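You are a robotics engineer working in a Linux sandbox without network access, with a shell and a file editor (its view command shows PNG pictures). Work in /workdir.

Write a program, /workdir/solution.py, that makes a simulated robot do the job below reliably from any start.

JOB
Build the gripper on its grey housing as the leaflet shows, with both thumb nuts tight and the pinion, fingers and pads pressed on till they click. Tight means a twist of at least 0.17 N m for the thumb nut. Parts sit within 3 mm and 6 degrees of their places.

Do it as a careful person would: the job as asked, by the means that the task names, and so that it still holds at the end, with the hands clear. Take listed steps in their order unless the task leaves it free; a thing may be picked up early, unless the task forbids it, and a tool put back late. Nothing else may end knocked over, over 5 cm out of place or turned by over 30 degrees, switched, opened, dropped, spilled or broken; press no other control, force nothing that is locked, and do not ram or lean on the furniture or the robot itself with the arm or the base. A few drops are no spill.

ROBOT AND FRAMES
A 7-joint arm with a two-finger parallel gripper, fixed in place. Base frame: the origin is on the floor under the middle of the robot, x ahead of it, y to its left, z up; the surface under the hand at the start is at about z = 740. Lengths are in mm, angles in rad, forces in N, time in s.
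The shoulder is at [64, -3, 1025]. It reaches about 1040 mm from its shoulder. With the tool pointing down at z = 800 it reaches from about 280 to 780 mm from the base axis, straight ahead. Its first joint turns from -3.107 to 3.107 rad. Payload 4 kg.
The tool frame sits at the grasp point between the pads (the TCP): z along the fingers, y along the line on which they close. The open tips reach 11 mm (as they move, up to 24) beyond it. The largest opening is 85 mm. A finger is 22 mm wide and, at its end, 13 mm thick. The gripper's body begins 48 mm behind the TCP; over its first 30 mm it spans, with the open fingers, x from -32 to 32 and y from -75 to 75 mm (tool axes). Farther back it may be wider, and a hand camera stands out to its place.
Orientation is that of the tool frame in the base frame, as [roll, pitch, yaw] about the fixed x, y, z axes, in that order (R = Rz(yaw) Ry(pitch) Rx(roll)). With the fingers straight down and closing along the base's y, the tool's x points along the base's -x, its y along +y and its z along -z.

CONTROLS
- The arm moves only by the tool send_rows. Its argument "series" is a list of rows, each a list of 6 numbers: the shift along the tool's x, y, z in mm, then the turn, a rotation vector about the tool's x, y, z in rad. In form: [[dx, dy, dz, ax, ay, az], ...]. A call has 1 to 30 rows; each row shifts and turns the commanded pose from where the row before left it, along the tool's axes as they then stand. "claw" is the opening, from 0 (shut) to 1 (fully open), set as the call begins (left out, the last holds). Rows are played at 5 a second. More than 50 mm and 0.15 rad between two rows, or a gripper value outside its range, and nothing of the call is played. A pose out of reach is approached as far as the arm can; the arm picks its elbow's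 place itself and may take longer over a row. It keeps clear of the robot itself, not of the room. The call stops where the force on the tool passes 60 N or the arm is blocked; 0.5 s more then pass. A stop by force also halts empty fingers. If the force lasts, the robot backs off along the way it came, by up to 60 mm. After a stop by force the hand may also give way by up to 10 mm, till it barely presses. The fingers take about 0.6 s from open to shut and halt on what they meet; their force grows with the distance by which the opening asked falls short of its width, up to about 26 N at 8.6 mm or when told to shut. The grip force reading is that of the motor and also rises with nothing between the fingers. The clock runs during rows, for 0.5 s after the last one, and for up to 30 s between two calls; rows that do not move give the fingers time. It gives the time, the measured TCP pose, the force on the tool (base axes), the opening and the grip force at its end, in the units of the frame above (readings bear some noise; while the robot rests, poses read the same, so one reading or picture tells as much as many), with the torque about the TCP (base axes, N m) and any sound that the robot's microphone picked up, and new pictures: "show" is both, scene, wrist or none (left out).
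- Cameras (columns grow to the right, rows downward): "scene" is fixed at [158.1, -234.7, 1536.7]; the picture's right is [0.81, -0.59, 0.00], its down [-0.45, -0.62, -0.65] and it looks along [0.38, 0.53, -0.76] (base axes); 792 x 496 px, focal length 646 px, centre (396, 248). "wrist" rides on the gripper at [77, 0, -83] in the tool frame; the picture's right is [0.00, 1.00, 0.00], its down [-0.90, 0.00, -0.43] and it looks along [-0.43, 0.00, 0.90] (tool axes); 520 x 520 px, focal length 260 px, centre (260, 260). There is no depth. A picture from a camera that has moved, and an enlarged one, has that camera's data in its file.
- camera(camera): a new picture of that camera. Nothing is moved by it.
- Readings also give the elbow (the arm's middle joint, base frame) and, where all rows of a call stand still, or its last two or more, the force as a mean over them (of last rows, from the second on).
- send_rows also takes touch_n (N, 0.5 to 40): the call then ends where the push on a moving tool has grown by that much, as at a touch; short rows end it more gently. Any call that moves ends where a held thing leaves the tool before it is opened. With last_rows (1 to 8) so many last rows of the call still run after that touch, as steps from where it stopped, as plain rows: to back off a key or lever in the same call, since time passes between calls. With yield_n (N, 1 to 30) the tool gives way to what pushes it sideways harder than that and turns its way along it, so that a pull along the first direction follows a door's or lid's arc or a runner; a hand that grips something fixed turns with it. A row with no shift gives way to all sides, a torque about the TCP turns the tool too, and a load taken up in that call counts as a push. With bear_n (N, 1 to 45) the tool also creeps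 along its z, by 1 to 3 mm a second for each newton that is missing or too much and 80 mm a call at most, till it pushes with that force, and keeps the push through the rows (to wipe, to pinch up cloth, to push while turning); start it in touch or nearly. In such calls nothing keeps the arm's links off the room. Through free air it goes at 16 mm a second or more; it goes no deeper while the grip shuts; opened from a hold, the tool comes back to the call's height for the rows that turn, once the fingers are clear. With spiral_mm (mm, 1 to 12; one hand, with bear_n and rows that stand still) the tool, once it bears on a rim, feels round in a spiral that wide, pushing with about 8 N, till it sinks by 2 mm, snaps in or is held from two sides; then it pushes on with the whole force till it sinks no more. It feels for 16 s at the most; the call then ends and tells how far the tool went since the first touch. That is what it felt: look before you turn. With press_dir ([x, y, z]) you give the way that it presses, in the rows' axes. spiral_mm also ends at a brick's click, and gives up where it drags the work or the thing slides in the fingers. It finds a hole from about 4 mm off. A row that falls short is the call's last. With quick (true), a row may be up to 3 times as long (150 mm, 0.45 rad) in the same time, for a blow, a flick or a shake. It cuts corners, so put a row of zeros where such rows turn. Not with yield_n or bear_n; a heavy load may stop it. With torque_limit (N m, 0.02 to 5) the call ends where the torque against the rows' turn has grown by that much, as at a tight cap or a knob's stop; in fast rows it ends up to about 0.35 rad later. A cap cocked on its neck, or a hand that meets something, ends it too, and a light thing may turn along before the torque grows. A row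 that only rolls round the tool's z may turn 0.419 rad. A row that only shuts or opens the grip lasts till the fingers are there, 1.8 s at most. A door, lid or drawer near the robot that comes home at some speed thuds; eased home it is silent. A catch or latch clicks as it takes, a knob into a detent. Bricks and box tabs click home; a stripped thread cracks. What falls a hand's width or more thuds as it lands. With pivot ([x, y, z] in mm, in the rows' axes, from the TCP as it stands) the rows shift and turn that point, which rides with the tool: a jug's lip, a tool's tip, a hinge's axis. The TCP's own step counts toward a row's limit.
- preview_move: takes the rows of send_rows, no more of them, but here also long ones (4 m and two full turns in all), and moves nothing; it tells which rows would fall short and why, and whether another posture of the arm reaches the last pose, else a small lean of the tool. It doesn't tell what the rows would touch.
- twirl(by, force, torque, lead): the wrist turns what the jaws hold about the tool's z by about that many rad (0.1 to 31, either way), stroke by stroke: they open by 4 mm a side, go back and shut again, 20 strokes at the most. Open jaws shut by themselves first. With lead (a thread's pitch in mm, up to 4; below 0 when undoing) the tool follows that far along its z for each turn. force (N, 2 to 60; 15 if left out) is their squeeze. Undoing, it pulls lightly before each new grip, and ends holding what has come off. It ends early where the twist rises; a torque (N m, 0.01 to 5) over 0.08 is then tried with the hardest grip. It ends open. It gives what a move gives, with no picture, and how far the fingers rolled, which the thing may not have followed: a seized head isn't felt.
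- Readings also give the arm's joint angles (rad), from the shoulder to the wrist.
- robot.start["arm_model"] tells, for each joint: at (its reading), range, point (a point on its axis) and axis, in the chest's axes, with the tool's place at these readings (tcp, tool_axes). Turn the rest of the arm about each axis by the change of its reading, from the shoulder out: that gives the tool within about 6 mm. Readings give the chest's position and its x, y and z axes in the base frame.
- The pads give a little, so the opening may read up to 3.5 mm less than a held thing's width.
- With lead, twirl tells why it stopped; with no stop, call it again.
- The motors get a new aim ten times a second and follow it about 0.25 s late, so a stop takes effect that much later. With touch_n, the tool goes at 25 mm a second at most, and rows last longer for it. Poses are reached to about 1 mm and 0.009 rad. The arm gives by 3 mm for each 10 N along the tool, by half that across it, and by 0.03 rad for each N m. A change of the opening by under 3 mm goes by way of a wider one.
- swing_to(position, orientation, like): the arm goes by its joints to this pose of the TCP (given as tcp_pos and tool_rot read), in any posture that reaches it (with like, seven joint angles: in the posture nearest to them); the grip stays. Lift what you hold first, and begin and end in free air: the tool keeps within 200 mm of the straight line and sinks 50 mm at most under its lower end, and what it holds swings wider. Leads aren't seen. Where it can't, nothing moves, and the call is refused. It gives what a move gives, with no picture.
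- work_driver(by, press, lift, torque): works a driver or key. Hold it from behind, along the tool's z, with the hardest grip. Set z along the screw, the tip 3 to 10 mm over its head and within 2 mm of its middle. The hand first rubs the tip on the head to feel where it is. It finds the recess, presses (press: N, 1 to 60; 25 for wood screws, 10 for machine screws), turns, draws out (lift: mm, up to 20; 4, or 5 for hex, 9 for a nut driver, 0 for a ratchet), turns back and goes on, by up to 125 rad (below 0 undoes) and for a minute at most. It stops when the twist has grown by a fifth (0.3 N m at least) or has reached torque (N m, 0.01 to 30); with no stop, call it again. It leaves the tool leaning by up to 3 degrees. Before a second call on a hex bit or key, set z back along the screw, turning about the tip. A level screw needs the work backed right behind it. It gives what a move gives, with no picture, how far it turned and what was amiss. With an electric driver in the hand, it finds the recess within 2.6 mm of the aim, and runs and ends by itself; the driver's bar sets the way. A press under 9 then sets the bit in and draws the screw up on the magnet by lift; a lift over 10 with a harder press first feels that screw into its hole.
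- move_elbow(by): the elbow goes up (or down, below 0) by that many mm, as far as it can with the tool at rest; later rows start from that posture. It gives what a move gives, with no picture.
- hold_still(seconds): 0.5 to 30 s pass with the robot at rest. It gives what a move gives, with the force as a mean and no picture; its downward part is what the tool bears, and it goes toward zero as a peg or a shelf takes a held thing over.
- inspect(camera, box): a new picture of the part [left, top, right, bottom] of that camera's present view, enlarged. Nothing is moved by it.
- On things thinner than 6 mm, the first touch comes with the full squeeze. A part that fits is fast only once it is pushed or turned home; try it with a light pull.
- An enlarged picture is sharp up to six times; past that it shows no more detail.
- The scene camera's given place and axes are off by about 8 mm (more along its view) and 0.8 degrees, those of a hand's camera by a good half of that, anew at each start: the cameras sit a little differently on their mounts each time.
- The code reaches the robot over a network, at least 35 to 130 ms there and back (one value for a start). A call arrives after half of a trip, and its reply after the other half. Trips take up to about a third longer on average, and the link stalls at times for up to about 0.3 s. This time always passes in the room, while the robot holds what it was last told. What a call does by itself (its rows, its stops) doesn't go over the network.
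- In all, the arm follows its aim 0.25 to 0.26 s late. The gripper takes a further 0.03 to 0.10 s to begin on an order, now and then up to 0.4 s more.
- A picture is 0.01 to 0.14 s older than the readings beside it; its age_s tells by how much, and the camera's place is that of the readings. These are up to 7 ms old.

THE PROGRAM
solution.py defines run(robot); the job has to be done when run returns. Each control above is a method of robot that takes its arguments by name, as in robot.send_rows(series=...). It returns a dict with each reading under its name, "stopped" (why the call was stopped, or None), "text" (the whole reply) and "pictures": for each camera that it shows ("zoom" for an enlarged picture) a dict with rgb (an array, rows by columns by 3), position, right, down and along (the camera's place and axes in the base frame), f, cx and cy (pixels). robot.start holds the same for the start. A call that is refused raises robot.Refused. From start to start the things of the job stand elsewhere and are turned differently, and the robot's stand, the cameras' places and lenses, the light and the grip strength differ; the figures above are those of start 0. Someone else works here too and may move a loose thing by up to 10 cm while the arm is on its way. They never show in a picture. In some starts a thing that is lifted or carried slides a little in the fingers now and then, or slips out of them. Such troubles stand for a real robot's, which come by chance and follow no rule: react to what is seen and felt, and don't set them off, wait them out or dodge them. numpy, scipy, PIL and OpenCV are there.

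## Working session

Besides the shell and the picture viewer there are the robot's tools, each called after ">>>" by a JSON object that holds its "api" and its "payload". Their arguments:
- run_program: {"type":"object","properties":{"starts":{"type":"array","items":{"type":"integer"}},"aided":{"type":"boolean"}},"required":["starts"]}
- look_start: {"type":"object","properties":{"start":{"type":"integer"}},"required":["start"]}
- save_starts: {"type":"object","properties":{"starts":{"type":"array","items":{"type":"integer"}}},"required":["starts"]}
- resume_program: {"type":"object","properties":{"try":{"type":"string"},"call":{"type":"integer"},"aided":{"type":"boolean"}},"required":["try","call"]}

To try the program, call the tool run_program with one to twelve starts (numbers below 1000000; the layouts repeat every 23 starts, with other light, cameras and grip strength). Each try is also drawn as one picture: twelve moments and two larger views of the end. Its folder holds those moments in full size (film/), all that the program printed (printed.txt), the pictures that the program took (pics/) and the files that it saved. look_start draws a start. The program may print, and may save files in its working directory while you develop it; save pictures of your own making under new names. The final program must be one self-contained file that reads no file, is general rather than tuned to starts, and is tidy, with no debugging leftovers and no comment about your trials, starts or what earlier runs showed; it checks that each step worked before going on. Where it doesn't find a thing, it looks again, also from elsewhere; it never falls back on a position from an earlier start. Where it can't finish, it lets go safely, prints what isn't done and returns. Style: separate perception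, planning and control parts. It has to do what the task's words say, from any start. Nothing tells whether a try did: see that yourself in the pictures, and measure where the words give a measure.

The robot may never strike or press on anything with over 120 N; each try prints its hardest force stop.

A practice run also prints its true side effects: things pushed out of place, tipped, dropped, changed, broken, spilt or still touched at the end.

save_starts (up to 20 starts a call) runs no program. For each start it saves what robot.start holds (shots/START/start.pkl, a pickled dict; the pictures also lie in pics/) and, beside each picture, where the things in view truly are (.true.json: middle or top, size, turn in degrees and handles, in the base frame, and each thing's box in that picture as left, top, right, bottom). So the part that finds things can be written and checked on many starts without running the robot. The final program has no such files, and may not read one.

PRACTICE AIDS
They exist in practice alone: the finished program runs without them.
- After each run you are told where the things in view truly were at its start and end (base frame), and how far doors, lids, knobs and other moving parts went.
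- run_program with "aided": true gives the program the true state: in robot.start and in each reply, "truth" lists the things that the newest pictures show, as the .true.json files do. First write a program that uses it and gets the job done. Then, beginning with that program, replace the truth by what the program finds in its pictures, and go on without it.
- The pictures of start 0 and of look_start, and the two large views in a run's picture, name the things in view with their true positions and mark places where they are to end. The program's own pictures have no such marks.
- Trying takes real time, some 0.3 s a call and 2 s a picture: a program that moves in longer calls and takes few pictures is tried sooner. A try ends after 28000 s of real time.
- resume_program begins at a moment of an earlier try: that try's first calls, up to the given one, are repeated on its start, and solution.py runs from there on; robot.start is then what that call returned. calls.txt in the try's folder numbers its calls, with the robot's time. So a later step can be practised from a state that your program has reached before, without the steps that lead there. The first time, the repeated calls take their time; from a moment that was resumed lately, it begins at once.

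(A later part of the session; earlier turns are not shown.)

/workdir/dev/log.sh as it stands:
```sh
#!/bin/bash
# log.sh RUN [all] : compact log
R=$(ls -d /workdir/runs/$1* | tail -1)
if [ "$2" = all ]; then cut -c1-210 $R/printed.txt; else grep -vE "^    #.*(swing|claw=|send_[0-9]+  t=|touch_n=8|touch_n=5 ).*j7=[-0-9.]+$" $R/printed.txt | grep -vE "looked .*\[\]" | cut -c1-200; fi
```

>>> {"api": "run_program", "payload": {"starts": [17,1,9,22]}}

```text
start 17: the program ran to its end; ended at 1365 s after 691 calls; force stops 0; side effects: none; picture: runs/020_start17/film.png
truly, at the start (base frame, mm): servo middle [403.0, 338.0, 764.0], turned -83.0 degrees; slotted cover middle [681.0, 214.0, 744.0], turned 98.0 degrees; toothed rack middle [544.0, 413.0, 757.0], turned 98.0 degrees; toothed rack middle [440.0, 27.0, 757.0], turned 14.0 degrees; pinion middle [542.0, 315.0, 749.0], turned 157.0 degrees; gripper finger middle [495.0, 192.0, 783.0], turned 50.0 degrees; rubber pad middle [415.0, 261.0, 752.0], turned 117.0 degrees; thumb nut middle [713.0, -111.0, 747.0], turned -13.0 degrees; gripper finger middle [676.0, 53.0, 783.0], turned -50.0 degrees; sensor pad middle [577.0, 7.0, 752.0], turned 159.0 degrees; thumb nut middle [534.0, -57.0, 747.0], turned -168.0 degrees
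truly, at the end (base frame, mm): slotted cover middle [572.0, 171.0, 819.0], turned 90.0 degrees; toothed rack middle [561.0, 169.0, 821.0], turned -90.0 degrees; toothed rack middle [582.0, 169.0, 821.0], turned 90.0 degrees; pinion middle [572.0, 170.0, 816.0], turned 90.0 degrees; gripper finger middle [495.0, 192.0, 783.0], turned 50.0 degrees; rubber pad middle [415.0, 261.0, 752.0], turned 117.0 degrees; thumb nut middle [572.0, 90.0, 830.0], turned -59.0 degrees; sensor pad middle [577.0, 7.0, 752.0], turned 159.0 degrees; thumb nut middle [572.0, 250.0, 835.0], turned 105.0 degrees; cracked gear middle [532.0, 670.0, 750.0], turned -70.0 degrees; scrap tray middle [657.0, 650.0, 754.0], turned -90.0 degrees
thumb_nut_a
  looked 0.5s unsure: ['thumb nut at the red end']
    #667 swing  t=1335 p=[640.0, 333.9, 1037.4] F=[0.3, 0.0, -1.1] M=0.01 o=0.0 j3=0.00 j7=0.01
  tell thumb nut at the red end 0.06/0.05/0.49 n=4 0.1s ([898.4, 495.2, 753.5], -163, 90) [-32, -90, -59, -62] d167_tell_thumb_nut_a
  looked 0.4s unsure: ['thumb nut at the red end']
    #670 swing  t=1339 p=[668.6, -28.6, 1043.4] F=[0.4, 0.4, -0.1] M=-0.04 o=0.0 j3=-0.00 j7=0.00
  tell thumb nut at the red end 0.31/0.26/0.67 n=3 0.1s ([523.0, 339.1, 753.5], -15, 90) [-46, -19, -15] d168_tell_thumb_nut_a
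  looked 0.3s unsure: ['thumb nut at the red end']
    #673 swing  t=1342 p=[445.5, -29.8, 1044.9] F=[0.0, -0.3, 0.1] M=0.0 o=0.0 j3=-0.01 j7=0.00
  looked 0.1s unsure: ['thumb nut at the red end']
    #675 swing  t=1346 p=[445.2, 371.5, 1045.0] F=[-0.8, -0.8, -0.2] M=0.0 o=0.0 j3=-0.01 j7=0.00
  tell thumb nut at the red end 0.14/0.04/0.85 n=4 0.1s ([601.0, 495.9, 753.5], -6, 90) [-90, -84, -62, -65] d169_tell_thumb_nut_a
  looked 0.4s unsure: ['thumb nut at the red end']
    #678 swing  t=1349 p=[499.2, 531.1, 1022.5] F=[0.1, -0.2, 0.4] M=0.01 o=0.0 j3=-0.04 j7=-0.02
  tell thumb nut at the red end 0.25/0.39/0.47 n=3 0.1s ([946.9, 498.3, 753.5], -17, 90) [-13, -35, -39] d170_tell_thumb_nut_a
  tell thumb nut at the red end 0.16/0.03/0.96 n=2 0.1s ([886.5, 501.6, 753.5], -174, 90) [-66, -93] d171_tell_thumb_nut_a
  looked 0.5s unsure: ['thumb nut at the red end']
    #682 swing  t=1354 p=[573.7, -282.7, 1045.0] F=[-0.4, 0.0, 0.4] M=0.0 o=0.0 j3=0.02 j7=0.01
  looked 0.1s unsure: ['thumb nut at the red end']
    #684 swing  t=1358 p=[572.7, 174.0, 1045.8] F=[-0.4, 1.1, 1.1] M=0.02 o=0.0 j3=-0.03 j7=1.19
  looked 0.1s unsure: ['thumb nut at the red end']
    #686 swing  t=1360 p=[574.6, -97.9, 1045.5] F=[0.0, -0.4, -0.6] M=-0.01 o=0.0 j3=0.02 j7=1.21
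  looked 0.1s unsure: ['thumb nut at the red end']
    #688 swing  t=1364 p=[543.4, 420.1, 1043.7] F=[1.0, 0.5, 0.3] M=-0.01 o=0.0 j3=-0.02 j7=1.19
  tell thumb nut at the red end 0.60/0.57/0.93 n=3 0.1s ([991.3, 497.1, 753.5], 178, 90) [29, -70, 24] d172_tell_thumb_nut_a
  looked 0.4s unsure: []
  fitting 0.0s None
  shifting 0.0s None
Trouble: there is no way to take the thumb nut at the red end.
    #691 send_1  t=1365 p=[543.7, 419.6, 1043.7] F=[0.32, 0.25, 0.2] M=0.02 o=0.0 j3=-0.02 j7=1.19
Stopped: the thumb nut at the red end could not be fitted.
Not done: thumb nut at the red end, blue finger, red finger, sensor pad, rubber pad
cpu 128.226083777

start 1: the program ran to its end; ended at 326 s after 175 calls; force stops 0; side effects: none; picture: runs/020_start1/film.png
truly, at the start (base frame, mm): servo middle [449.0, 433.0, 764.0], turned 36.0 degrees; slotted cover middle [580.0, 420.0, 744.0], turned -45.0 degrees; toothed rack middle [336.0, 344.0, 757.0], turned -172.0 degrees; toothed rack middle [662.0, 160.0, 757.0], turned -12.0 degrees; pinion middle [561.0, 239.0, 749.0], turned 39.0 degrees; gripper finger middle [379.0, 518.0, 783.0], turned -48.0 degrees; rubber pad middle [503.0, 521.0, 752.0], turned 58.0 degrees; thumb nut middle [487.0, 140.0, 747.0], turned -179.0 degrees; gripper finger middle [613.0, 490.0, 783.0], turned 42.0 degrees; sensor pad middle [710.0, 397.0, 752.0], turned -132.0 degrees; thumb nut middle [580.0, 59.0, 747.0], turned -176.0 degrees
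truly, at the end (base frame, mm): servo middle [524.0, 355.0, 790.0], turned -45.0 degrees; slotted cover middle [580.0, 420.0, 744.0], turned -45.0 degrees; toothed rack middle [336.0, 344.0, 757.0], turned -172.0 degrees; toothed rack middle [662.0, 160.0, 757.0], turned -12.0 degrees; pinion middle [561.0, 239.0, 749.0], turned 39.0 degrees; gripper finger middle [379.0, 518.0, 783.0], turned -48.0 degrees; rubber pad middle [503.0, 521.0, 752.0], turned 58.0 degrees; thumb nut middle [487.0, 140.0, 747.0], turned -179.0 degrees; gripper finger middle [613.0, 490.0, 783.0], turned 42.0 degrees; sensor pad middle [710.0, 397.0, 752.0], turned -132.0 degrees; thumb nut middle [580.0, 59.0, 747.0], turned -176.0 degrees; leaflet middle [801.0, 571.0, 873.0], turned -44.0 degrees
tell pinion 0.95/1.00/0.65 n=9 1.9s ([561.0, 238.9, 748.7], 13, 0) [233, 89, -80, -73, -91, 88, -109, -46, -38] d031_tell_pinion
  looked 3.5s unsure: []
  fitting 0.6s (16.1, 30.1, 22, 1.28)
    #155 send_1 claw=0.354 t=287 p=[538.5, 232.2, 936.8] F=[0.02, -0.47, 0.02] M=0.0 o=30.2 j3=0.00 j7=0.00
    #156 swing  t=289 p=[560.3, 238.9, 878.3] F=[-0.1, -0.9, -0.3] M=-0.04 o=30.2 j3=-0.00 j7=0.68
    #157 send_3 touch_n=8 t=294 p=[561.4, 239.6, 794.2] F=[0.1, -0.1, 0.4] M=0.01 o=30.2 j3=-0.01 j7=0.67
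  confirm pinion None None 
Trouble: the pinion is not where it was seen.
    #159 send_3  t=295 p=[561.2, 239.2, 880.8] F=[1.2, -0.7, -0.6] M=-0.02 o=30.2 j3=-0.02 j7=0.67
== pinion (call 159, t=295, cpu 52)
    #160 swing  t=298 p=[538.7, 232.1, 937.3] F=[0.1, 0.4, -0.3] M=0.01 o=30.2 j3=0.01 j7=0.01
  tell pinion 0.96/1.00/0.66 n=9 1.8s ([560.8, 238.8, 748.7], 13, 0) [237, 88, -70, -75, -86, 87, -139, -41, -81] d032_tell_pinion
  looked 3.0s unsure: []
  fitting 0.7s (16.1, 30.1, 22, 1.2)
    #163 send_1 claw=0.354 t=302 p=[538.8, 232.1, 937.1] F=[0.08, 0.31, 0.07] M=-0.01 o=30.2 j3=0.01 j7=0.01
    #164 swing  t=305 p=[560.5, 238.8, 878.2] F=[-0.3, -0.1, -0.1] M=-0.02 o=30.2 j3=-0.00 j7=0.69
    #165 send_3 touch_n=8 t=309 p=[560.4, 238.0, 793.7] F=[-0.2, -0.3, -0.3] M=-0.01 o=30.2 j3=-0.01 j7=0.68
  confirm pinion None None 
Trouble: the pinion is not where it was seen.
    #167 send_3  t=311 p=[559.1, 238.4, 878.8] F=[0.4, -0.3, -0.8] M=-0.02 o=30.2 j3=-0.01 j7=0.67
== pinion (call 167, t=311, cpu 56)
    #168 swing  t=313 p=[538.3, 231.8, 937.3] F=[0.3, -0.9, 0.2] M=-0.02 o=30.2 j3=0.02 j7=0.00
  tell pinion 0.96/1.00/0.65 n=9 1.8s ([561.1, 238.5, 748.7], 13, 0) [234, 89, -53, -62, -63, 88, -139, -41, -44] d033_tell_pinion
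  looked 3.3s unsure: []
  fitting 0.7s (16.1, 30.1, 22, 1.24)
    #171 send_1 claw=0.354 t=318 p=[538.3, 231.9, 937.1] F=[0.04, -0.07, 0.07] M=-0.02 o=30.2 j3=0.02 j7=0.00
    #172 swing  t=321 p=[561.5, 238.7, 878.3] F=[0.4, 0.3, 0.0] M=0.0 o=30.2 j3=0.00 j7=0.68
    #173 send_3 touch_n=8 t=325 p=[561.2, 239.0, 793.4] F=[-0.3, 0.1, -0.3] M=0.0 o=30.2 j3=-0.01 j7=0.67
  confirm pinion None None 
Trouble: the pinion is not where it was seen.
    #175 send_3  t=326 p=[560.6, 238.7, 881.0] F=[0.0, 0.2, 0.0] M=0.0 o=30.2 j3=-0.02 j7=0.67
Stopped: the pinion could not be fitted.
Not done: pinion, blue rack, red rack, cover, thumb nut at the blue end, thumb nut at the red end, blue finger, red finger, sensor pad, rubber pad
cpu 60.30473807

start 9: the program ran to its end; ended at 267 s after 133 calls; force stops 0; side effects: none; picture: runs/020_start9/film.png
truly, at the start (base frame, mm): servo middle [481.0, 469.0, 764.0], turned -101.0 degrees; slotted cover middle [768.0, 317.0, 744.0], turned 99.0 degrees; toothed rack middle [581.0, 525.0, 757.0], turned 55.0 degrees; toothed rack middle [461.0, -60.0, 757.0], turned -105.0 degrees; pinion middle [681.0, 212.0, 749.0], turned -47.0 degrees; gripper finger middle [500.0, 211.0, 783.0], turned -35.0 degrees; rubber pad middle [522.0, 326.0, 752.0], turned -172.0 degrees; thumb nut middle [654.0, -155.0, 747.0], turned -32.0 degrees; gripper finger middle [671.0, 368.0, 783.0], turned 33.0 degrees; sensor pad middle [536.0, -65.0, 752.0], turned 117.0 degrees; thumb nut middle [544.0, 159.0, 747.0], turned 115.0 degrees
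truly, at the end (base frame, mm): servo middle [622.0, 180.0, 790.0], turned -90.0 degrees; slotted cover middle [768.0, 317.0, 744.0], turned 99.0 degrees; toothed rack middle [581.0, 525.0, 757.0], turned 55.0 degrees; toothed rack middle [461.0, -60.0, 757.0], turned -105.0 degrees; pinion middle [681.0, 212.0, 749.0], turned -47.0 degrees; gripper finger middle [500.0, 211.0, 783.0], turned -35.0 degrees; rubber pad middle [522.0, 326.0, 752.0], turned -172.0 degrees; thumb nut middle [654.0, -155.0, 747.0], turned -32.0 degrees; gripper finger middle [671.0, 368.0, 783.0], turned 33.0 degrees; sensor pad middle [536.0, -65.0, 752.0], turned 117.0 degrees; thumb nut middle [544.0, 159.0, 747.0], turned 115.0 degrees; leaflet middle [960.0, 191.0, 873.0], turned -94.0 degrees
, 756.4], 73, 90) [-169, -244, -177, -148, -99, -147, -179, -89, -112] d038_tell_pinion
  tell pinion 0.92/0.98/0.66 n=9 2.4s ([680.9, 212.4, 749.7], 5, 0) [219, 80, -144, -90, -63, 81, -85, -55, -54] d039_tell_pinion
  looked 6.2s unsure: []
  fitting 1.6s None
  shifting 7.2s None
Trouble: there is no way to take the pinion.
    #118 send_1  t=225 p=[659.8, 203.2, 938.9] F=[-0.17, 0.03, 0.03] M=0.01 o=28.1 j3=-0.02 j7=-0.01
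== pinion (call 118, t=225, cpu 106)
    #119 swing  t=225 p=[659.8, 203.2, 939.0] F=[-0.9, -0.5, 1.2] M=-0.01 o=28.1 j3=-0.02 j7=-0.01
  tell pinion 0.04/0.00/0.36 n=9 1.1s ([287.9, 488.1, 756.7], -151, 90) [-170, -243, -203, -148, -126, -194, -178, -113, -66] d040_tell_pinion
  tell pinion 0.91/0.98/0.66 n=9 1.8s ([680.9, 212.4, 749.7], 5, 0) [214, 82, -149, -85, -133, 84, -76, -58, -56] d041_tell_pinion
  looked 4.3s unsure: []
  fitting 1.5s None
  shifting 4.8s None
Trouble: there is no way to take the pinion.
    #123 send_1  t=237 p=[659.8, 203.2, 938.9] F=[-0.04, -0.11, -0.06] M=-0.01 o=28.1 j3=-0.02 j7=-0.01
== pinion (call 123, t=237, cpu 117)
    #124 swing  t=238 p=[659.8, 203.2, 938.9] F=[-0.9, -0.7, -0.7] M=0.02 o=28.1 j3=-0.02 j7=-0.01
  tell pinion 0.07/0.18/0.37 n=9 1.6s ([289.8, 480.6, 756.4], 75, 90) [-170, -242, -175, -157, -100, -146, -177, -98, -112] d042_tell_pinion
  tell pinion 0.91/0.98/0.66 n=9 1.7s ([680.9, 212.4, 749.7], 5, 0) [216, 80, -97, -55, -69, 82, -105, -54, -49] d043_tell_pinion
  looked 5.2s unsure: []
  fitting 1.2s None
  shifting 6.2s None
Trouble: there is no way to take the pinion.
    #128 send_1  t=251 p=[659.8, 203.2, 938.9] F=[0.05, -0.17, 0.06] M=-0.02 o=28.1 j3=-0.02 j7=-0.01
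== pinion (call 128, t=251, cpu 129)
    #129 swing  t=252 p=[659.8, 203.2, 938.9] F=[-0.6, 0.1, 0.4] M=0.03 o=28.1 j3=-0.02 j7=-0.01
  tell pinion 0.04/0.00/0.36 n=9 1.4s ([288.0, 487.9, 756.7], -154, 90) [-169, -243, -177, -148, -98, -149, -179, -89, -66] d044_tell_pinion
  tell pinion 0.91/0.98/0.66 n=9 1.8s ([680.9, 212.4, 749.7], 5, 0) [216, 80, -104, -82, -74, 82, -104, -65, -63] d045_tell_pinion
  looked 5.1s unsure: []
  fitting 1.6s None
  shifting 6.6s None
Trouble: there is no way to take the pinion.
    #133 send_1  t=266 p=[659.8, 203.2, 939.0] F=[0.05, -0.08, -0.01] M=0.01 o=28.1 j3=-0.02 j7=-0.01
Stopped: the pinion could not be fitted.
Not done: pinion, blue rack, red rack, cover, thumb nut at the blue end, thumb nut at the red end, blue finger, red finger, sensor pad, rubber pad
cpu 142.832935883

start 22: the program ran to its end; ended at 724 s after 328 calls; force stops 0; side effects: none; picture: runs/020_start22/film.png
truly, at the start (base frame, mm): servo middle [466.0, 66.0, 764.0], turned -50.0 degrees; slotted cover middle [765.0, -463.0, 744.0], turned 90.0 degrees; toothed rack middle [701.0, 112.0, 757.0], turned 14.0 degrees; toothed rack middle [512.0, -559.0, 757.0], turned -4.0 degrees; pinion middle [711.0, 11.0, 749.0], turned -49.0 degrees; gripper finger middle [708.0, -330.0, 783.0], turned 17.0 degrees; rubber pad middle [644.0, -79.0, 752.0], turned -45.0 degrees; thumb nut middle [426.0, -439.0, 747.0], turned -34.0 degrees; gripper finger middle [473.0, -260.0, 783.0], turned -82.0 degrees; sensor pad middle [773.0, -136.0, 752.0], turned -141.0 degrees; thumb nut middle [581.0, -497.0, 747.0], turned 5.0 degrees; cracked gear middle [582.0, 270.0, 750.0], turned -70.0 degrees; marker platter middle [627.0, 450.0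, 816.0], turned -90.0 degrees; idler wheel middle [627.0, 414.0, 786.0], turned -90.0 degrees; scrap tray middle [707.0, 250.0, 754.0], turned -90.0 degrees
truly, at the end (base frame, mm): servo middle [622.0, -220.0, 790.0], turned -91.0 degrees; slotted cover middle [765.0, -463.0, 744.0], turned 90.0 degrees; toothed rack middle [611.0, -230.0, 821.0], turned -90.0 degrees; toothed rack middle [633.0, -230.0, 821.0], turned 90.0 degrees; pinion middle [622.0, -230.0, 816.0], turned -65.0 degrees; gripper finger middle [710.0, -332.0, 783.0], turned 8.0 degrees; rubber pad middle [644.0, -79.0, 752.0], turned -45.0 degrees; thumb nut middle [426.0, -439.0, 747.0], turned -34.0 degrees; gripper finger middle [473.0, -260.0, 783.0], turned -82.0 degrees; sensor pad middle [773.0, -136.0, 752.0], turned -141.0 degrees; thumb nut middle [581.0, -497.0, 747.0], turned 5.0 degrees; leaflet middle [952.0, -255.0, 873.0], turned -91.0 degrees
_cover
  looked 9.6s unsure: []
  fitting 0.0s None
  shifting 0.1s (19.5, 28.5, 9.44, 'tilt', 45, 45, ([548.97, 30.19, 740.11], [-0.0, -0.0, -1.571]))
    #310 send_1 claw=0.335 t=679 p=[703.2, -421.8, 923.3] F=[-0.08, 0.01, 0.01] M=0.0 o=28.7 j3=-0.04 j7=-0.01
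    #311 swing  t=684 p=[746.6, -431.2, 877.7] F=[0.0, -0.2, 0.8] M=-0.02 o=28.7 j3=0.03 j7=-1.43
    #312 send_3 touch_n=8 t=688 p=[745.0, -432.1, 782.6] F=[-0.3, 1.2, -0.7] M=0.0 o=28.7 j3=0.07 j7=-1.54
  confirm cover 0.94/0.94/0.66 ([0.14, 0.39, 0.0], [0.0, -0.0, -0.002]) d061_confirm_cover
    #314 swing  t=690 p=[746.0, -431.3, 782.1] F=[-0.3, 0.4, 0.6] M=0.03 o=28.7 j3=0.02 j7=-1.55
    #315 send_6 touch_n=5 t=691 p=[745.9, -439.1, 776.9] F=[0.3, -0.2, 0.2] M=-0.01 o=28.7 j3=0.02 j7=-1.52 stopped in row 4: TOUCH; th
    #316 send_1  t=692 p=[745.8, -431.6, 783.9] F=[-0.3, 0.3, 0.2] M=0.01 o=28.7 j3=0.03 j7=-1.56
Trouble: the fingers met something on the way to the cover.
    #317 send_3  t=693 p=[747.1, -429.6, 880.2] F=[0.1, -0.8, 0.4] M=0.0 o=28.7 j3=0.02 j7=-1.44
== cover (call 317, t=693, cpu 140)
    #318 swing  t=698 p=[702.9, -421.6, 923.2] F=[0.3, 0.0, 0.2] M=0.02 o=28.7 j3=0.00 j7=-0.00
  tell cover 0.98/0.97/0.99 n=2 0.3s ([765.5, -462.2, 744.1], 90, 0) [409, 409] d062_tell_cover
  looked 11.3s unsure: []
  fitting 0.0s None
  shifting 0.1s (19.5, 28.5, 9.45, 'tilt', 45, 45, ([548.97, 30.19, 740.11], [-0.0, -0.0, -1.571]))
    #321 send_1 claw=0.335 t=710 p=[702.9, -421.7, 923.2] F=[-0.1, 0.02, -0.08] M=-0.01 o=28.7 j3=0.00 j7=-0.00
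    #322 swing  t=715 p=[745.9, -431.1, 878.3] F=[-0.2, -0.1, -0.4] M=-0.01 o=28.7 j3=0.01 j7=-1.44
    #323 send_3 touch_n=8 t=719 p=[747.7, -431.2, 782.6] F=[-0.7, 0.9, -0.1] M=0.01 o=28.7 j3=0.05 j7=-1.54
  confirm cover 0.99/0.99/0.69 ([-0.51, -0.05, 0.0], [0.0, -0.0, 0.0]) d063_confirm_cover
    #325 swing  t=720 p=[746.2, -431.5, 782.5] F=[-0.8, -0.1, -0.3] M=0.05 o=28.7 j3=-0.00 j7=-1.56
    #326 send_6 touch_n=5 t=722 p=[746.3, -437.9, 777.5] F=[-0.5, 1.8, 3.0] M=0.05 o=28.7 j3=-0.01 j7=-1.53 stopped in row 5: TOUCH; th
    #327 send_1  t=723 p=[744.2, -431.3, 781.2] F=[-0.1, -0.2, -0.3] M=0.02 o=28.7 j3=0.01 j7=-1.59
Trouble: the fingers met something on the way to the cover.
    #328 send_3  t=724 p=[744.3, -431.6, 876.0] F=[0.3, 0.1, -0.5] M=0.0 o=28.7 j3=0.00 j7=-1.47
Stopped: the cover could not be fitted.
Not done: cover, thumb nut at the blue end, thumb nut at the red end, blue finger, red finger, sensor pad, rubber pad
cpu 151.780652708
```

```bash
cd /workdir; dev/log.sh 020_start17 | grep -vE "looked|tell " | sed -n 1,400p | grep -nE "^==|Trouble|shifting|left the|heard|inhand|onseat|insert|twirl" | cut -c1-220 | head -90
```

```text
2:== servo (call 44, t=72, cpu 15)
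5:  inhand servo [('0.83/0.81/0.79', [0.11, -0.22, 0.2], [-0.001, 0.0, 0.0]), ('0.82/0.79/0.78', [0.69, -0.21, -0.1], [-0.001, 0.009, 0.0])] d018_hand_servo
9:  insert True ([0.6, 0.48, 0.22], [0.007, 0.017, -0.005]) []
10:== servo (call 65, t=122, cpu 15)
11:  onseat servo 0.86/0.93/0.74 views=2 off [0.09, 0.42, 0.53] [0.5, 1.0, 1.0] d019_seat_servo
12:== pinion (call 70, t=134, cpu 16)
15:  inhand pinion [('0.83/0.95/0.64', [0.0, -0.28, -0.35], [-0.0, 0.0, 0.0]), ('0.83/0.95/0.64', [0.12, -0.28, -0.54], [-0.0, -0.0, 0.0])] d021_hand_pinion
16:    #86 send_6 touch_n=3 t=163 p=[572.0, 169.8, 840.6] F=[-0.1, -0.1, -0.2] M=0.0 o=15.5 j3=0.00 j7=-0.09 heard: snap stopped in row 6: TOUCH; th
17:  insert True ([-0.42, 0.24, 0.15], [0.003, 0.003, 0.005]) ['snap']
18:== pinion (call 88, t=165, cpu 16)
19:  onseat pinion 0.87/0.91/1.00 views=2 off [0.47, 0.59, 1.06] [0.1, 0.1, 0.1] d022_seat_pinion
20:== blue rack (call 93, t=181, cpu 17)
23:  inhand blue rack [('0.78/0.92/0.93', [-0.04, -0.46, -0.45], [0.001, 0.0, -0.0]), ('0.85/0.87/0.93', [0.28, -0.46, 0.22], [0.001, 0.048, -0.0])] d024_hand_blue_rack
25:  insert True ([-0.05, 0.23, 0.56], [-0.002, -0.001, 0.0]) []
26:== blue rack (call 111, t=214, cpu 18)
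27:  onseat blue rack 0.76/0.76/0.72 views=2 off [1.12, -0.29, 0.88] [0.1, 0.1, -0.2] d025_seat_blue_rack
28:== red rack (call 116, t=230, cpu 18)
29:  onseat pinion 0.70/0.66/0.94 views=2 off [0.59, 0.45, 0.71] [0.2, 0.1, 0.2] d026_seat_pinion
32:Trouble: the red rack is not where it was seen.
33:== red rack (call 127, t=262, cpu 19)
36:  inhand red rack [('0.81/0.88/0.68', [0.02, -0.29, -0.06], [-0.0, -0.001, -0.001]), ('0.79/0.84/0.68', [-0.17, -0.3, -0.44], [-0.0, -0.018, -0.0])] d030_hand_red_rack
38:  insert True ([0.65, 0.12, 0.26], [0.001, -0.002, 0.003]) []
39:== red rack (call 147, t=307, cpu 25)
40:  onseat red rack 0.78/0.81/0.75 views=2 off [1.37, -0.43, 1.39] [0.1, -0.1, 0.2] d031_seat_red_rack
41:== cover (call 152, t=320, cpu 25)
44:  inhand cover [('0.87/0.96/0.78', [0.08, -0.36, 0.58], [-0.001, -0.001, 0.001]), ('0.87/0.96/0.78', [0.15, -0.36, 0.6], [-0.001, -0.003, 0.0])] d033_hand_cover
46:  insert True ([0.35, -0.04, 0.08], [0.001, 0.001, 0.0]) []
47:== cover (call 170, t=354, cpu 27)
48:  onseat cover 0.82/0.82/0.89 views=2 off [-1.13, 0.45, 0.11] [0.0, 0.1, 0.2] d034_seat_cover
49:== thumb nut at the blue end (call 175, t=366, cpu 27)
52:  inhand thumb nut at the blue end [('0.77/0.79/1.00', [0.01, -0.21, 0.26], [-0.0, 0.0, 0.0]), ('0.94/0.92/0.98', [-1.16, -0.26, 1.13], [-0.0, -0.058, -0.0])] d036_hand_thumb_nut_a
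55:  insert True ([0.06, -0.54, 5.35], [0.006, 0.005, -3.004]) []
56:== thumb nut at the blue end (call 196, t=402, cpu 28)
58:    #203 twirl by=31 torque=0.26 lead=1 t=479 p=[571.6, 90.1, 852.4] F=[0.18, 0.19, 0.01] M=-0.03 o=37.1 j3=0.91 j7=-3.03 fingers rolled: 17.453 strokes: 6
59:    #204 twirl by=22.2 torque=0.26 lead=1 t=551 p=[571.8, 90.1, 851.1] F=[0.05, -0.08, -0.18] M=0.01 o=36.2 j3=0.85 j7=-2.89 fingers rolled: 15.533 strokes: 6
60:    #205 twirl by=6.66 torque=0.26 lead=1 t=586 p=[571.7, 90.0, 850.6] F=[-0.03, 0.17, -0.08] M=-0.02 o=36.5 j3=-0.02 j7=-0.09 fingers rolled: 3.822 strokes: 4 stopped: the twist at the wrist rose to 
61:    #206 twirl by=1.5 torque=0.26 lead=1 t=598 p=[571.5, 90.2, 850.5] F=[-0.09, 0.31, 0.02] M=0.01 o=38.3 j3=0.13 j7=-0.55 fingers rolled: 0.506 strokes: 2 stopped: the twist at the wrist rose to the 
62:  onseat thumb nut at the blue end 0.78/0.71/1.00 views=2 off [0.23, 0.03, 1.53] [0.0, -0.1, 0.0] d037_seat_thumb_nut_a
63:== thumb nut at the red end (call 212, t=614, cpu 28)
66:  inhand thumb nut at the red end [('0.83/0.83/0.98', [-0.06, -0.29, -0.38], [-0.0, 0.0, 0.0]), ('0.90/0.84/0.98', [-1.54, -0.31, 0.89], [-0.0, -0.057, 0.0])] d039_hand_thumb_nut_a
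69:  insert False ([-0.86, -0.47, 6.58], [-0.003, -0.004, -3.001]) []
70:    #232 send_30  t=650 p=[571.2, 247.7, 886.6] F=[-0.3, 0.7, -0.1] M=0.01 o=0.0 j3=0.69 j7=-1.34 stopped in row 4: the held thing left the tool; the commanded pose is now t
71:Trouble: the part slipped out of the fingers.
72:== thumb nut at the red end (call 233, t=650, cpu 29)
74:  shifting 0.0s None
75:Trouble: there is no way to take the thumb nut at the red end.
76:== thumb nut at the red end (call 273, t=717, cpu 35)
78:  shifting 14.8s None
79:Trouble: there is no way to take the thumb nut at the red end.
80:== thumb nut at the red end (call 307, t=782, cpu 56)
82:  shifting 0.0s None
83:Trouble: there is no way to take the thumb nut at the red end.
84:== thumb nut at the red end (call 352, t=847, cpu 64)
86:  shifting 14.2s None
87:Trouble: there is no way to take the thumb nut at the red end.
88:== thumb nut at the red end (call 387, t=911, cpu 84)
90:  shifting 0.0s None
91:Trouble: there is no way to take the thumb nut at the red end.
92:== thumb nut at the red end (call 431, t=976, cpu 91)
94:  shifting 0.0s None
95:Trouble: there is no way to take the thumb nut at the red end.
96:== thumb nut at the red end (call 474, t=1040, cpu 99)
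98:  shifting 0.0s None
99:Trouble: there is no way to take the thumb nut at the red end.
100:== thumb nut at the red end (call 518, t=1104, cpu 106)
102:  shifting 0.0s None
103:Trouble: there is no way to take the thumb nut at the red end.
104:== thumb nut at the red end (call 562, t=1169, cpu 112)
106:  shifting 0.0s None
107:Trouble: there is no way to take the thumb nut at the red end.
108:== thumb nut at the red end (call 605, t=1233, cpu 117)
110:  shifting 0.0s None
111:Trouble: there is no way to take the thumb nut at the red end.
112:== thumb nut at the red end (call 648, t=1299, cpu 123)
114:  shifting 0.0s None
115:Trouble: there is no way to take the thumb nut at the red end.
```

View /workdir/runs/020_start17/film.png

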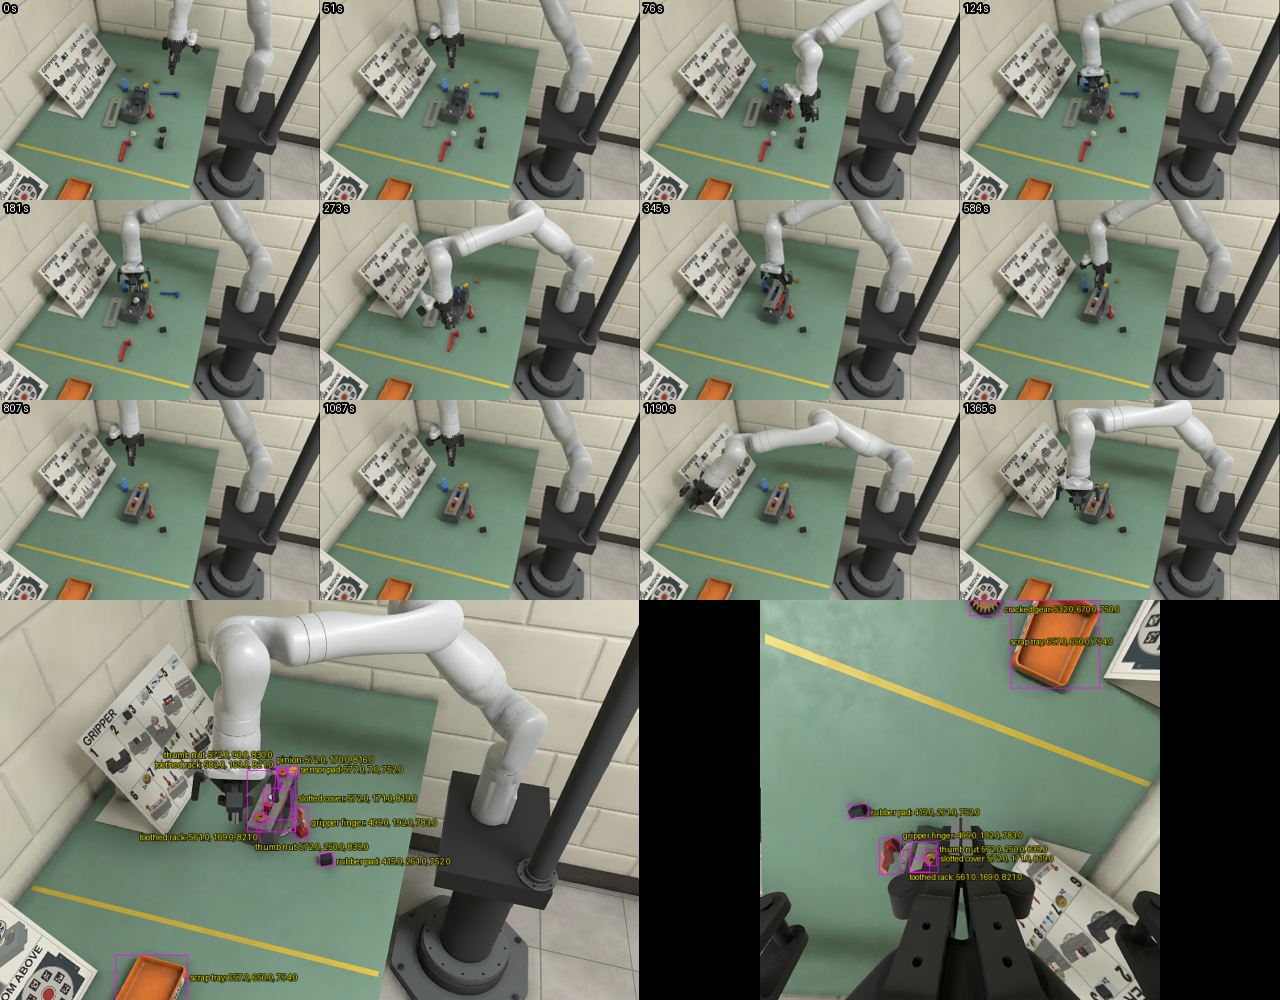

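```bash
cd /workdir; grep -nE "#(18[5-9]|19[0-6]|22[2-9]|23[0-3]) " runs/020_start17/printed.txt | cut -c1-230; echo; grep -hE -A3 "bear_n=4" runs/019*/printed.txt | cut -c1-160; grep -n -B3 -A12 "Trouble: the red rack" runs/020_start17/printed.txt | cut -c1-200
```

```text
197:    #185 send_2  t=383 p=[711.9, -110.6, 792.3] F=[-0.8, -0.3, -1.4] M=0.03 o=24.9 j3=-0.02 j7=0.10
198:    #186 send_18  t=387 p=[571.2, 90.7, 878.7] F=[-0.6, 0.5, 0.2] M=0.01 o=24.9 j3=-0.40 j7=1.03
199:    #187 swing  t=389 p=[572.2, 90.0, 878.3] F=[-0.2, -0.5, -1.3] M=0.0 o=24.9 j3=-0.01 j7=1.26
200:    #188 send_1 touch_n=8 t=390 p=[571.5, 91.2, 866.7] F=[0.4, -0.2, -0.9] M=0.01 o=24.9 j3=-0.01 j7=1.26
202:    #190 swing  t=391 p=[571.7, 90.1, 860.7] F=[-0.2, -0.6, -0.4] M=0.01 o=24.9 j3=-0.01 j7=1.34
203:    #191 send_6 touch_n=3 t=392 p=[572.6, 89.5, 857.2] F=[0.7, 0.3, 0.1] M=0.0 o=24.9 j3=-0.01 j7=1.34 stopped in row 4: TOUCH; th
204:    #192 send_22 bear_n=4 t=398 p=[572.1, 90.7, 856.1] F=[2.0, -1.6, 3.4] M=0.02 o=23.8 j3=0.80 j7=-1.31
205:    #193 send_5  t=399 p=[572.0, 90.7, 856.1] F=[4.34, -1.27, -4.01] M=0.01 o=23.8 j3=0.80 j7=-1.31
206:    #194 send_3  t=400 p=[572.1, 90.7, 856.1] F=[2.8, -1.7, -0.5] M=-0.01 o=23.8 j3=0.80 j7=-1.31
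208:    #195 send_1 claw=0.374 t=401 p=[570.8, 91.1, 855.6] F=[0.66, -0.32, -0.25] M=0.01 o=31.8 j3=0.80 j7=-1.31
209:    #196 send_2  t=402 p=[571.3, 92.8, 881.6] F=[0.1, 0.7, 0.2] M=0.01 o=31.8 j3=0.81 j7=-1.33
237:    #222 send_2  t=630 p=[533.7, -56.8, 792.8] F=[-0.4, -0.3, -0.6] M=-0.01 o=24.8 j3=0.00 j7=0.06
238:    #223 send_22  t=635 p=[572.3, 250.8, 877.8] F=[-0.8, 0.3, 0.6] M=-0.02 o=24.8 j3=-0.43 j7=1.00
239:    #224 swing  t=637 p=[571.8, 251.2, 878.6] F=[0.2, 0.2, -0.1] M=0.02 o=24.8 j3=0.00 j7=1.25
240:    #225 send_1 touch_n=8 t=638 p=[571.3, 250.8, 866.0] F=[0.8, 0.6, -0.3] M=0.0 o=24.8 j3=0.00 j7=1.25
242:    #227 swing  t=640 p=[572.5, 251.3, 858.8] F=[0.0, -0.3, -0.7] M=-0.01 o=24.8 j3=0.00 j7=1.25
243:    #228 send_6 touch_n=3 t=641 p=[572.1, 250.9, 856.4] F=[0.3, 0.2, 0.2] M=-0.03 o=24.8 j3=0.00 j7=1.25 stopped in row 3: TOUCH; th
244:    #229 send_22 bear_n=4 t=646 p=[572.1, 249.0, 855.9] F=[1.9, 0.2, 3.8] M=-0.03 o=24.8 j3=0.69 j7=-1.36
245:    #230 send_5  t=647 p=[572.2, 249.0, 855.9] F=[3.38, 0.19, -1.47] M=0.03 o=24.8 j3=0.69 j7=-1.36
247:    #231 send_1  t=648 p=[572.2, 249.0, 855.9] F=[5.6, 1.0, -7.9] M=0.03 o=24.8 j3=0.69 j7=-1.36
248:    #232 send_30  t=650 p=[571.2, 247.7, 886.6] F=[-0.3, 0.7, -0.1] M=0.01 o=0.0 j3=0.69 j7=-1.34 stopped in row 4: the held thing left the tool; the commanded pose is now t
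250:    #233 send_1  t=650 p=[571.4, 247.7, 886.3] F=[0.17, 0.33, -0.33] M=0.03 o=0.0 j3=0.69 j7=-1.34

    #180 send_22 bear_n=4 t=352 p=[522.1, 40.5, 856.3] F=[0.1, 3.3, 2.4] M=0.01 o=23.8 j3=0.75 j7=-1.28
    #181 send_5  t=353 p=[522.1, 40.5, 856.3] F=[1.87, 2.77, -3.96] M=-0.02 o=23.7 j3=0.75 j7=-1.28
    #182 send_3  t=354 p=[522.1, 40.5, 856.3] F=[0.6, 0.7, -1.0] M=-0.03 o=23.7 j3=0.75 j7=-1.28
  insert True ([-0.57, -0.06, 5.52], [-0.002, 0.006, -2.999]) []
--
    #269 send_22 bear_n=4 t=669 p=[521.5, 200.7, 856.4] F=[2.8, 1.5, 2.8] M=-0.02 o=23.9 j3=0.78 j7=-1.28
    #270 send_5  t=670 p=[521.5, 200.7, 856.4] F=[2.3, 1.06, -4.03] M=-0.01 o=23.9 j3=0.78 j7=-1.28
    #271 send_3  t=671 p=[521.6, 200.7, 856.4] F=[-1.4, 1.8, 0.6] M=-0.01 o=23.9 j3=0.78 j7=-1.28
  insert True ([0.56, -0.31, 5.18], [0.005, -0.003, -2.997]) []
--
    #191 send_22 bear_n=4 t=346 p=[522.1, 190.0, 854.9] F=[1.1, -0.9, 3.5] M=-0.03 o=24.6 j3=0.73 j7=-1.21
    #192 send_5  t=348 p=[522.1, 190.0, 854.9] F=[0.79, -0.23, -2.43] M=0.01 o=24.6 j3=0.73 j7=-1.21
    #193 send_3  t=349 p=[522.2, 190.0, 854.9] F=[-0.4, -0.4, 2.3] M=-0.01 o=24.6 j3=0.73 j7=-1.21
  insert True ([-0.02, -0.26, 5.64], [0.005, 0.011, -2.999]) []
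--
    #332 send_22 bear_n=4 t=830 p=[522.1, 349.7, 855.2] F=[-0.7, -1.9, 4.1] M=0.01 o=24.4 j3=0.66 j7=-1.32
    #333 send_5  t=832 p=[522.1, 349.6, 855.2] F=[2.26, 1.91, -1.87] M=0.01 o=24.4 j3=0.66 j7=-1.32
    #334 send_3  t=833 p=[522.1, 349.6, 855.2] F=[2.8, 1.9, 0.7] M=0.01 o=24.4 j3=0.66 j7=-1.32
  insert True ([-0.43, -0.42, 5.97], [-0.002, -0.003, -2.998]) []
127-    #124 swing  t=257 p=[538.8, 374.0, 879.3] F=[0.2, -0.9, -0.7] M=-0.01 o=26.0 j3=-0.06 j7=2.59
128-    #125 send_3 touch_n=8 t=260 p=[538.2, 374.0, 807.1] F=[-0.6, 0.1, 0.7] M=0.01 o=26.0 j3=-0.04 j7=2.60
129-  confirm red rack 0.06/0.12/0.91 ([-2.22, 6.71, 0.0], [0.0, 0.0, -0.029]) d027_confirm_red_rack
130:Trouble: the red rack is not where it was seen.
131-    #127 send_3  t=262 p=[538.8, 374.2, 878.9] F=[0.0, -0.5, -1.2] M=0.0 o=26.0 j3=-0.06 j7=2.59
132-== red rack (call 127, t=262, cpu 19)
133-    #128 swing  t=270 p=[530.4, 400.5, 937.4] F=[0.5, -0.2, 0.8] M=0.02 o=26.0 j3=-0.00 j7=0.01
134-  tell red rack 0.77/0.95/0.97 n=14 1.8s ([526.8, 356.5, 758.3], 97, 0) [337, 337, -349, -349, 93, 94, -162, -198, -198, -501, -501, -270, -250, -386] d028_tell_red_rack
135-  looked 4.3s unsure: []
136-  fitting 0.0s (15, 29, 28, 0.67)
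137-    #131 send_1 claw=0.341 t=276 p=[530.4, 400.4, 937.4] F=[0.08, -0.19, -0.02] M=-0.02 o=28.8 j3=-0.00 j7=0.01
138-    #132 swing  t=279 p=[521.9, 317.2, 879.8] F=[-0.5, 0.7, -1.0] M=-0.04 o=28.8 j3=-0.03 j7=1.08
139-    #133 send_3 touch_n=8 t=283 p=[521.1, 319.1, 807.8] F=[-0.1, 0.1, -0.5] M=0.0 o=28.8 j3=-0.03 j7=1.07
140-  confirm red rack 0.93/0.95/0.77 ([-0.06, -0.4, 0.0], [-0.0, 0.0, -0.001]) d029_confirm_red_rack
141-    #135 swing  t=284 p=[521.6, 317.8, 807.7] F=[-0.4, 0.2, 1.5] M=0.03 o=28.8 j3=-0.01 j7=1.08
142-    #136 send_7 touch_n=5 t=286 p=[521.9, 317.4, 779.0] F=[0.1, 0.4, 0.2] M=-0.01 o=28.8 j3=-0.01 j7=1.08
```

```bash
cd /workdir; grep -nE "^==|Trouble|shifting|confirm|inhand|onseat|insert" runs/020_start22/printed.txt | cut -c1-200 | sed -n 1,60p; ls runs/020_start1 | grep d0 | head -40 | tr '\n' ' '
```

```text
31:== servo (call 37, t=63, cpu 15)
38:  confirm servo 0.95/0.99/1.00 ([1.08, 0.07, -0.0], [0.0, -0.0, 0.001]) d016_confirm_servo
44:Trouble: the part slipped out of the fingers.
46:== servo (call 49, t=83, cpu 15)
53:  shifting 0.0s (39.8, 53.8, 2.76, 'tilt', 34, 56, ([522.0, 51.81, 740.11], [0.0, 0.0, 0.393]))
57:  confirm servo 0.48/0.55/1.00 ([0.5, -0.0, 3.74], [-0.0, 0.001, 0.0]) d018_confirm_servo
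58:Trouble: the servo is not where it was seen.
60:== servo (call 59, t=111, cpu 21)
65:  shifting 0.0s (39.8, 53.8, 2.76, 'tilt', 34, 56, ([522.0, 51.81, 740.11], [0.0, 0.0, 0.393]))
69:  confirm servo 0.42/0.49/1.00 ([0.15, -0.0, 3.96], [-0.0, -0.003, 0.0]) d020_confirm_servo
70:Trouble: the servo is not where it was seen.
72:== servo (call 67, t=127, cpu 26)
77:  shifting 0.1s (39.8, 53.8, 1.02, 'tilt', 0, 0, ([539.29, 34.52, 749.99], [0.729, -1.76, -1.76]))
81:  confirm servo 0.93/0.99/1.00 ([0.22, 0.0, -0.07], [0.0, -0.004, -0.0]) d022_confirm_servo
89:  inhand servo [('0.63/0.69/1.00', [0.04, -0.11, 2.5], [0.0, 0.0, -0.0]), ('0.95/0.96/1.00', [-0.75, 0.04, 3.22], [0.0, 0.039, -0.0])] d023_hand_servo
93:== servo (call 85, t=158, cpu 31)
99:  shifting 0.0s (39.8, 53.8, 2.77, 'tilt', 34, 56, ([522.0, 51.81, 740.11], [-0.0, -0.0, -2.749]))
103:  confirm servo 0.93/0.99/1.00 ([0.16, -0.0, -0.11], [-0.0, -0.004, 0.0]) d025_confirm_servo
111:  inhand servo [('0.90/0.93/0.89', [-0.11, 0.03, 0.06], [0.0, -0.001, 0.0]), ('0.74/0.75/1.00', [-1.48, 0.04, -2.55], [0.0, -0.092, -0.001])] d026_hand_servo
115:== servo (call 104, t=196, cpu 36)
124:  confirm servo 0.91/0.97/1.00 ([0.03, 0.19, -0.0], [0.0, 0.0, -0.002]) d028_confirm_servo
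132:  inhand servo [('0.90/0.93/0.83', [-0.01, 0.07, 0.41], [0.0, 0.0, 0.001]), ('0.91/0.96/0.84', [-1.35, -0.04, 1.42], [0.001, -0.011, -0.0])] d029_hand_servo
135:  insert True ([0.22, 0.52, -0.01], [-0.0, 0.0, -0.004]) []
138:== servo (call 124, t=235, cpu 40)
142:  onseat servo 0.94/0.99/0.75 views=2 off [0.22, 0.53, -0.02] [0.1, 0.0, -0.1] d030_seat_servo
143:== pinion (call 129, t=248, cpu 41)
150:  confirm pinion 0.92/0.94/1.00 ([0.25, -0.47, -0.0], [-0.0, -0.0, -0.002]) d031_confirm_pinion
158:  inhand pinion [('0.85/0.95/0.68', [0.08, -0.09, 0.34], [0.001, -0.0, -0.001]), ('0.86/0.95/0.68', [0.18, -0.09, 0.15], [0.001, -0.003, -0.001])] d032_hand_pinion
161:  insert True ([-0.37, -0.57, 0.06], [-0.001, 0.0, -0.001]) ['snap']
164:== pinion (call 147, t=278, cpu 42)
168:  onseat pinion 0.89/0.93/1.00 views=2 off [0.43, 0.08, -0.25] [0.0, -0.0, -0.4] d033_seat_pinion
169:== blue rack (call 152, t=293, cpu 43)
176:  confirm blue rack 0.92/0.95/1.00 ([-0.3, -0.71, 0.0], [0.0, -0.0, 0.001]) d034_confirm_blue_rack
184:  inhand blue rack [('0.74/0.94/0.94', [0.05, -0.19, -0.07], [-0.0, 0.0, 0.002]), ('0.82/0.90/0.94', [0.46, -0.15, 0.63], [-0.0, 0.049, 0.001])] d035_hand_blue_rack
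188:  insert True ([0.9, -0.68, 0.16], [-0.0, 0.002, 0.001]) []
191:== blue rack (call 171, t=327, cpu 43)
195:  onseat blue rack 0.88/0.88/0.84 views=2 off [-0.04, 0.71, 0.43] [0.0, -0.1, -0.2] d036_seat_blue_rack
196:== red rack (call 176, t=342, cpu 44)
199:  onseat pinion 0.92/0.93/0.96 views=2 off [0.37, -0.05, -0.06] [0.1, -0.0, -0.3] d037_seat_pinion
206:  confirm red rack 0.77/0.78/0.88 ([-0.04, -0.56, 0.0], [0.0, 0.0, -0.005]) d038_confirm_red_rack
214:  inhand red rack [('0.72/0.70/0.69', [-0.21, 0.12, 0.02], [0.002, -0.001, 0.001]), ('0.80/0.81/0.69', [-0.65, 0.28, 0.52], [0.001, -0.006, -0.0])] d039_hand_red_rack
217:  insert True ([0.12, -0.4, 0.38], [-0.001, -0.002, -0.002]) []
220:== red rack (call 198, t=390, cpu 46)
224:  onseat red rack 0.81/0.90/0.84 views=2 off [0.15, -0.43, 0.13] [-0.1, -0.0, 0.0] d040_seat_red_rack
225:== cover (call 203, t=405, cpu 46)
230:  shifting 0.3s None
231:Trouble: there is no way to take the cover.
233:== cover (call 207, t=412, cpu 47)
238:  shifting 0.1s (19.5, 28.5, 9.4, 'tilt', 45, 45, ([548.97, 30.19, 740.11], [-0.0, -0.0, -1.571]))
242:  confirm cover 0.89/0.88/0.69 ([0.03, -0.02, -0.0], [0.0, -0.0, 0.001]) d043_confirm_cover
246:Trouble: the fingers met something on the way to the cover.
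248:== cover (call 218, t=436, cpu 56)
253:  shifting 0.1s (19.5, 28.5, 9.45, 'tilt', 45, 45, ([548.97, 30.19, 740.11], [-0.0, -0.0, -1.571]))
257:  confirm cover 0.89/0.88/0.67 ([-0.02, 0.28, -0.0], [0.0, -0.0, -0.0]) d045_confirm_cover
261:Trouble: the fingers met something on the way to the cover.
263:== cover (call 229, t=463, cpu 64)
268:  shifting 0.1s (19.5, 28.5, 9.45, 'tilt', 45, 45, ([548.97, 30.19, 740.11], [-0.0, -0.0, -1.571]))
272:  confirm cover 0.90/0.90/0.67 ([0.11, -0.22, -0.0], [0.0, -0.0, -0.001]) d047_confirm_cover
276:Trouble: the fingers met something on the way to the cover.
278:== cover (call 240, t=494, cpu 76)
d001_tell_cover.jpg d002_tell_blue_rack.jpg d003_tell_red_rack.jpg d004_tell_blue_finger.jpg d005_tell_red_finger.jpg d006_tell_servo.jpg d007_tell_servo.jpg d008_tell_sensor_pad.jpg d009_tell_rubber_pad.jpg d010_tell_pinion.jpg d011_tell_thumb_nut_a.jpg d012_tell_thumb_nut_a.jpg d013_tell_servo.jpg d014_tell_pinion.jpg d015_tell_servo.jpg d016_terrain.jpg d017_confirm_servo.jpg d018_hand_servo.jpg d019_tell_servo.jpg d020_confirm_servo.jpg d021_hand_servo.jpg d022_seat_servo.jpg d023_tell_pinion.jpg d024_tell_pinion.jpg d025_tell_pinion.jpg d026_tell_pinion.jpg d027_tell_pinion.jpg d028_tell_pinion.jpg d029_tell_pinion.jpg d030_tell_pinion.jpg d031_tell_pinion.jpg d032_tell_pinion.jpg d033_tell_pinion.jpg 
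```

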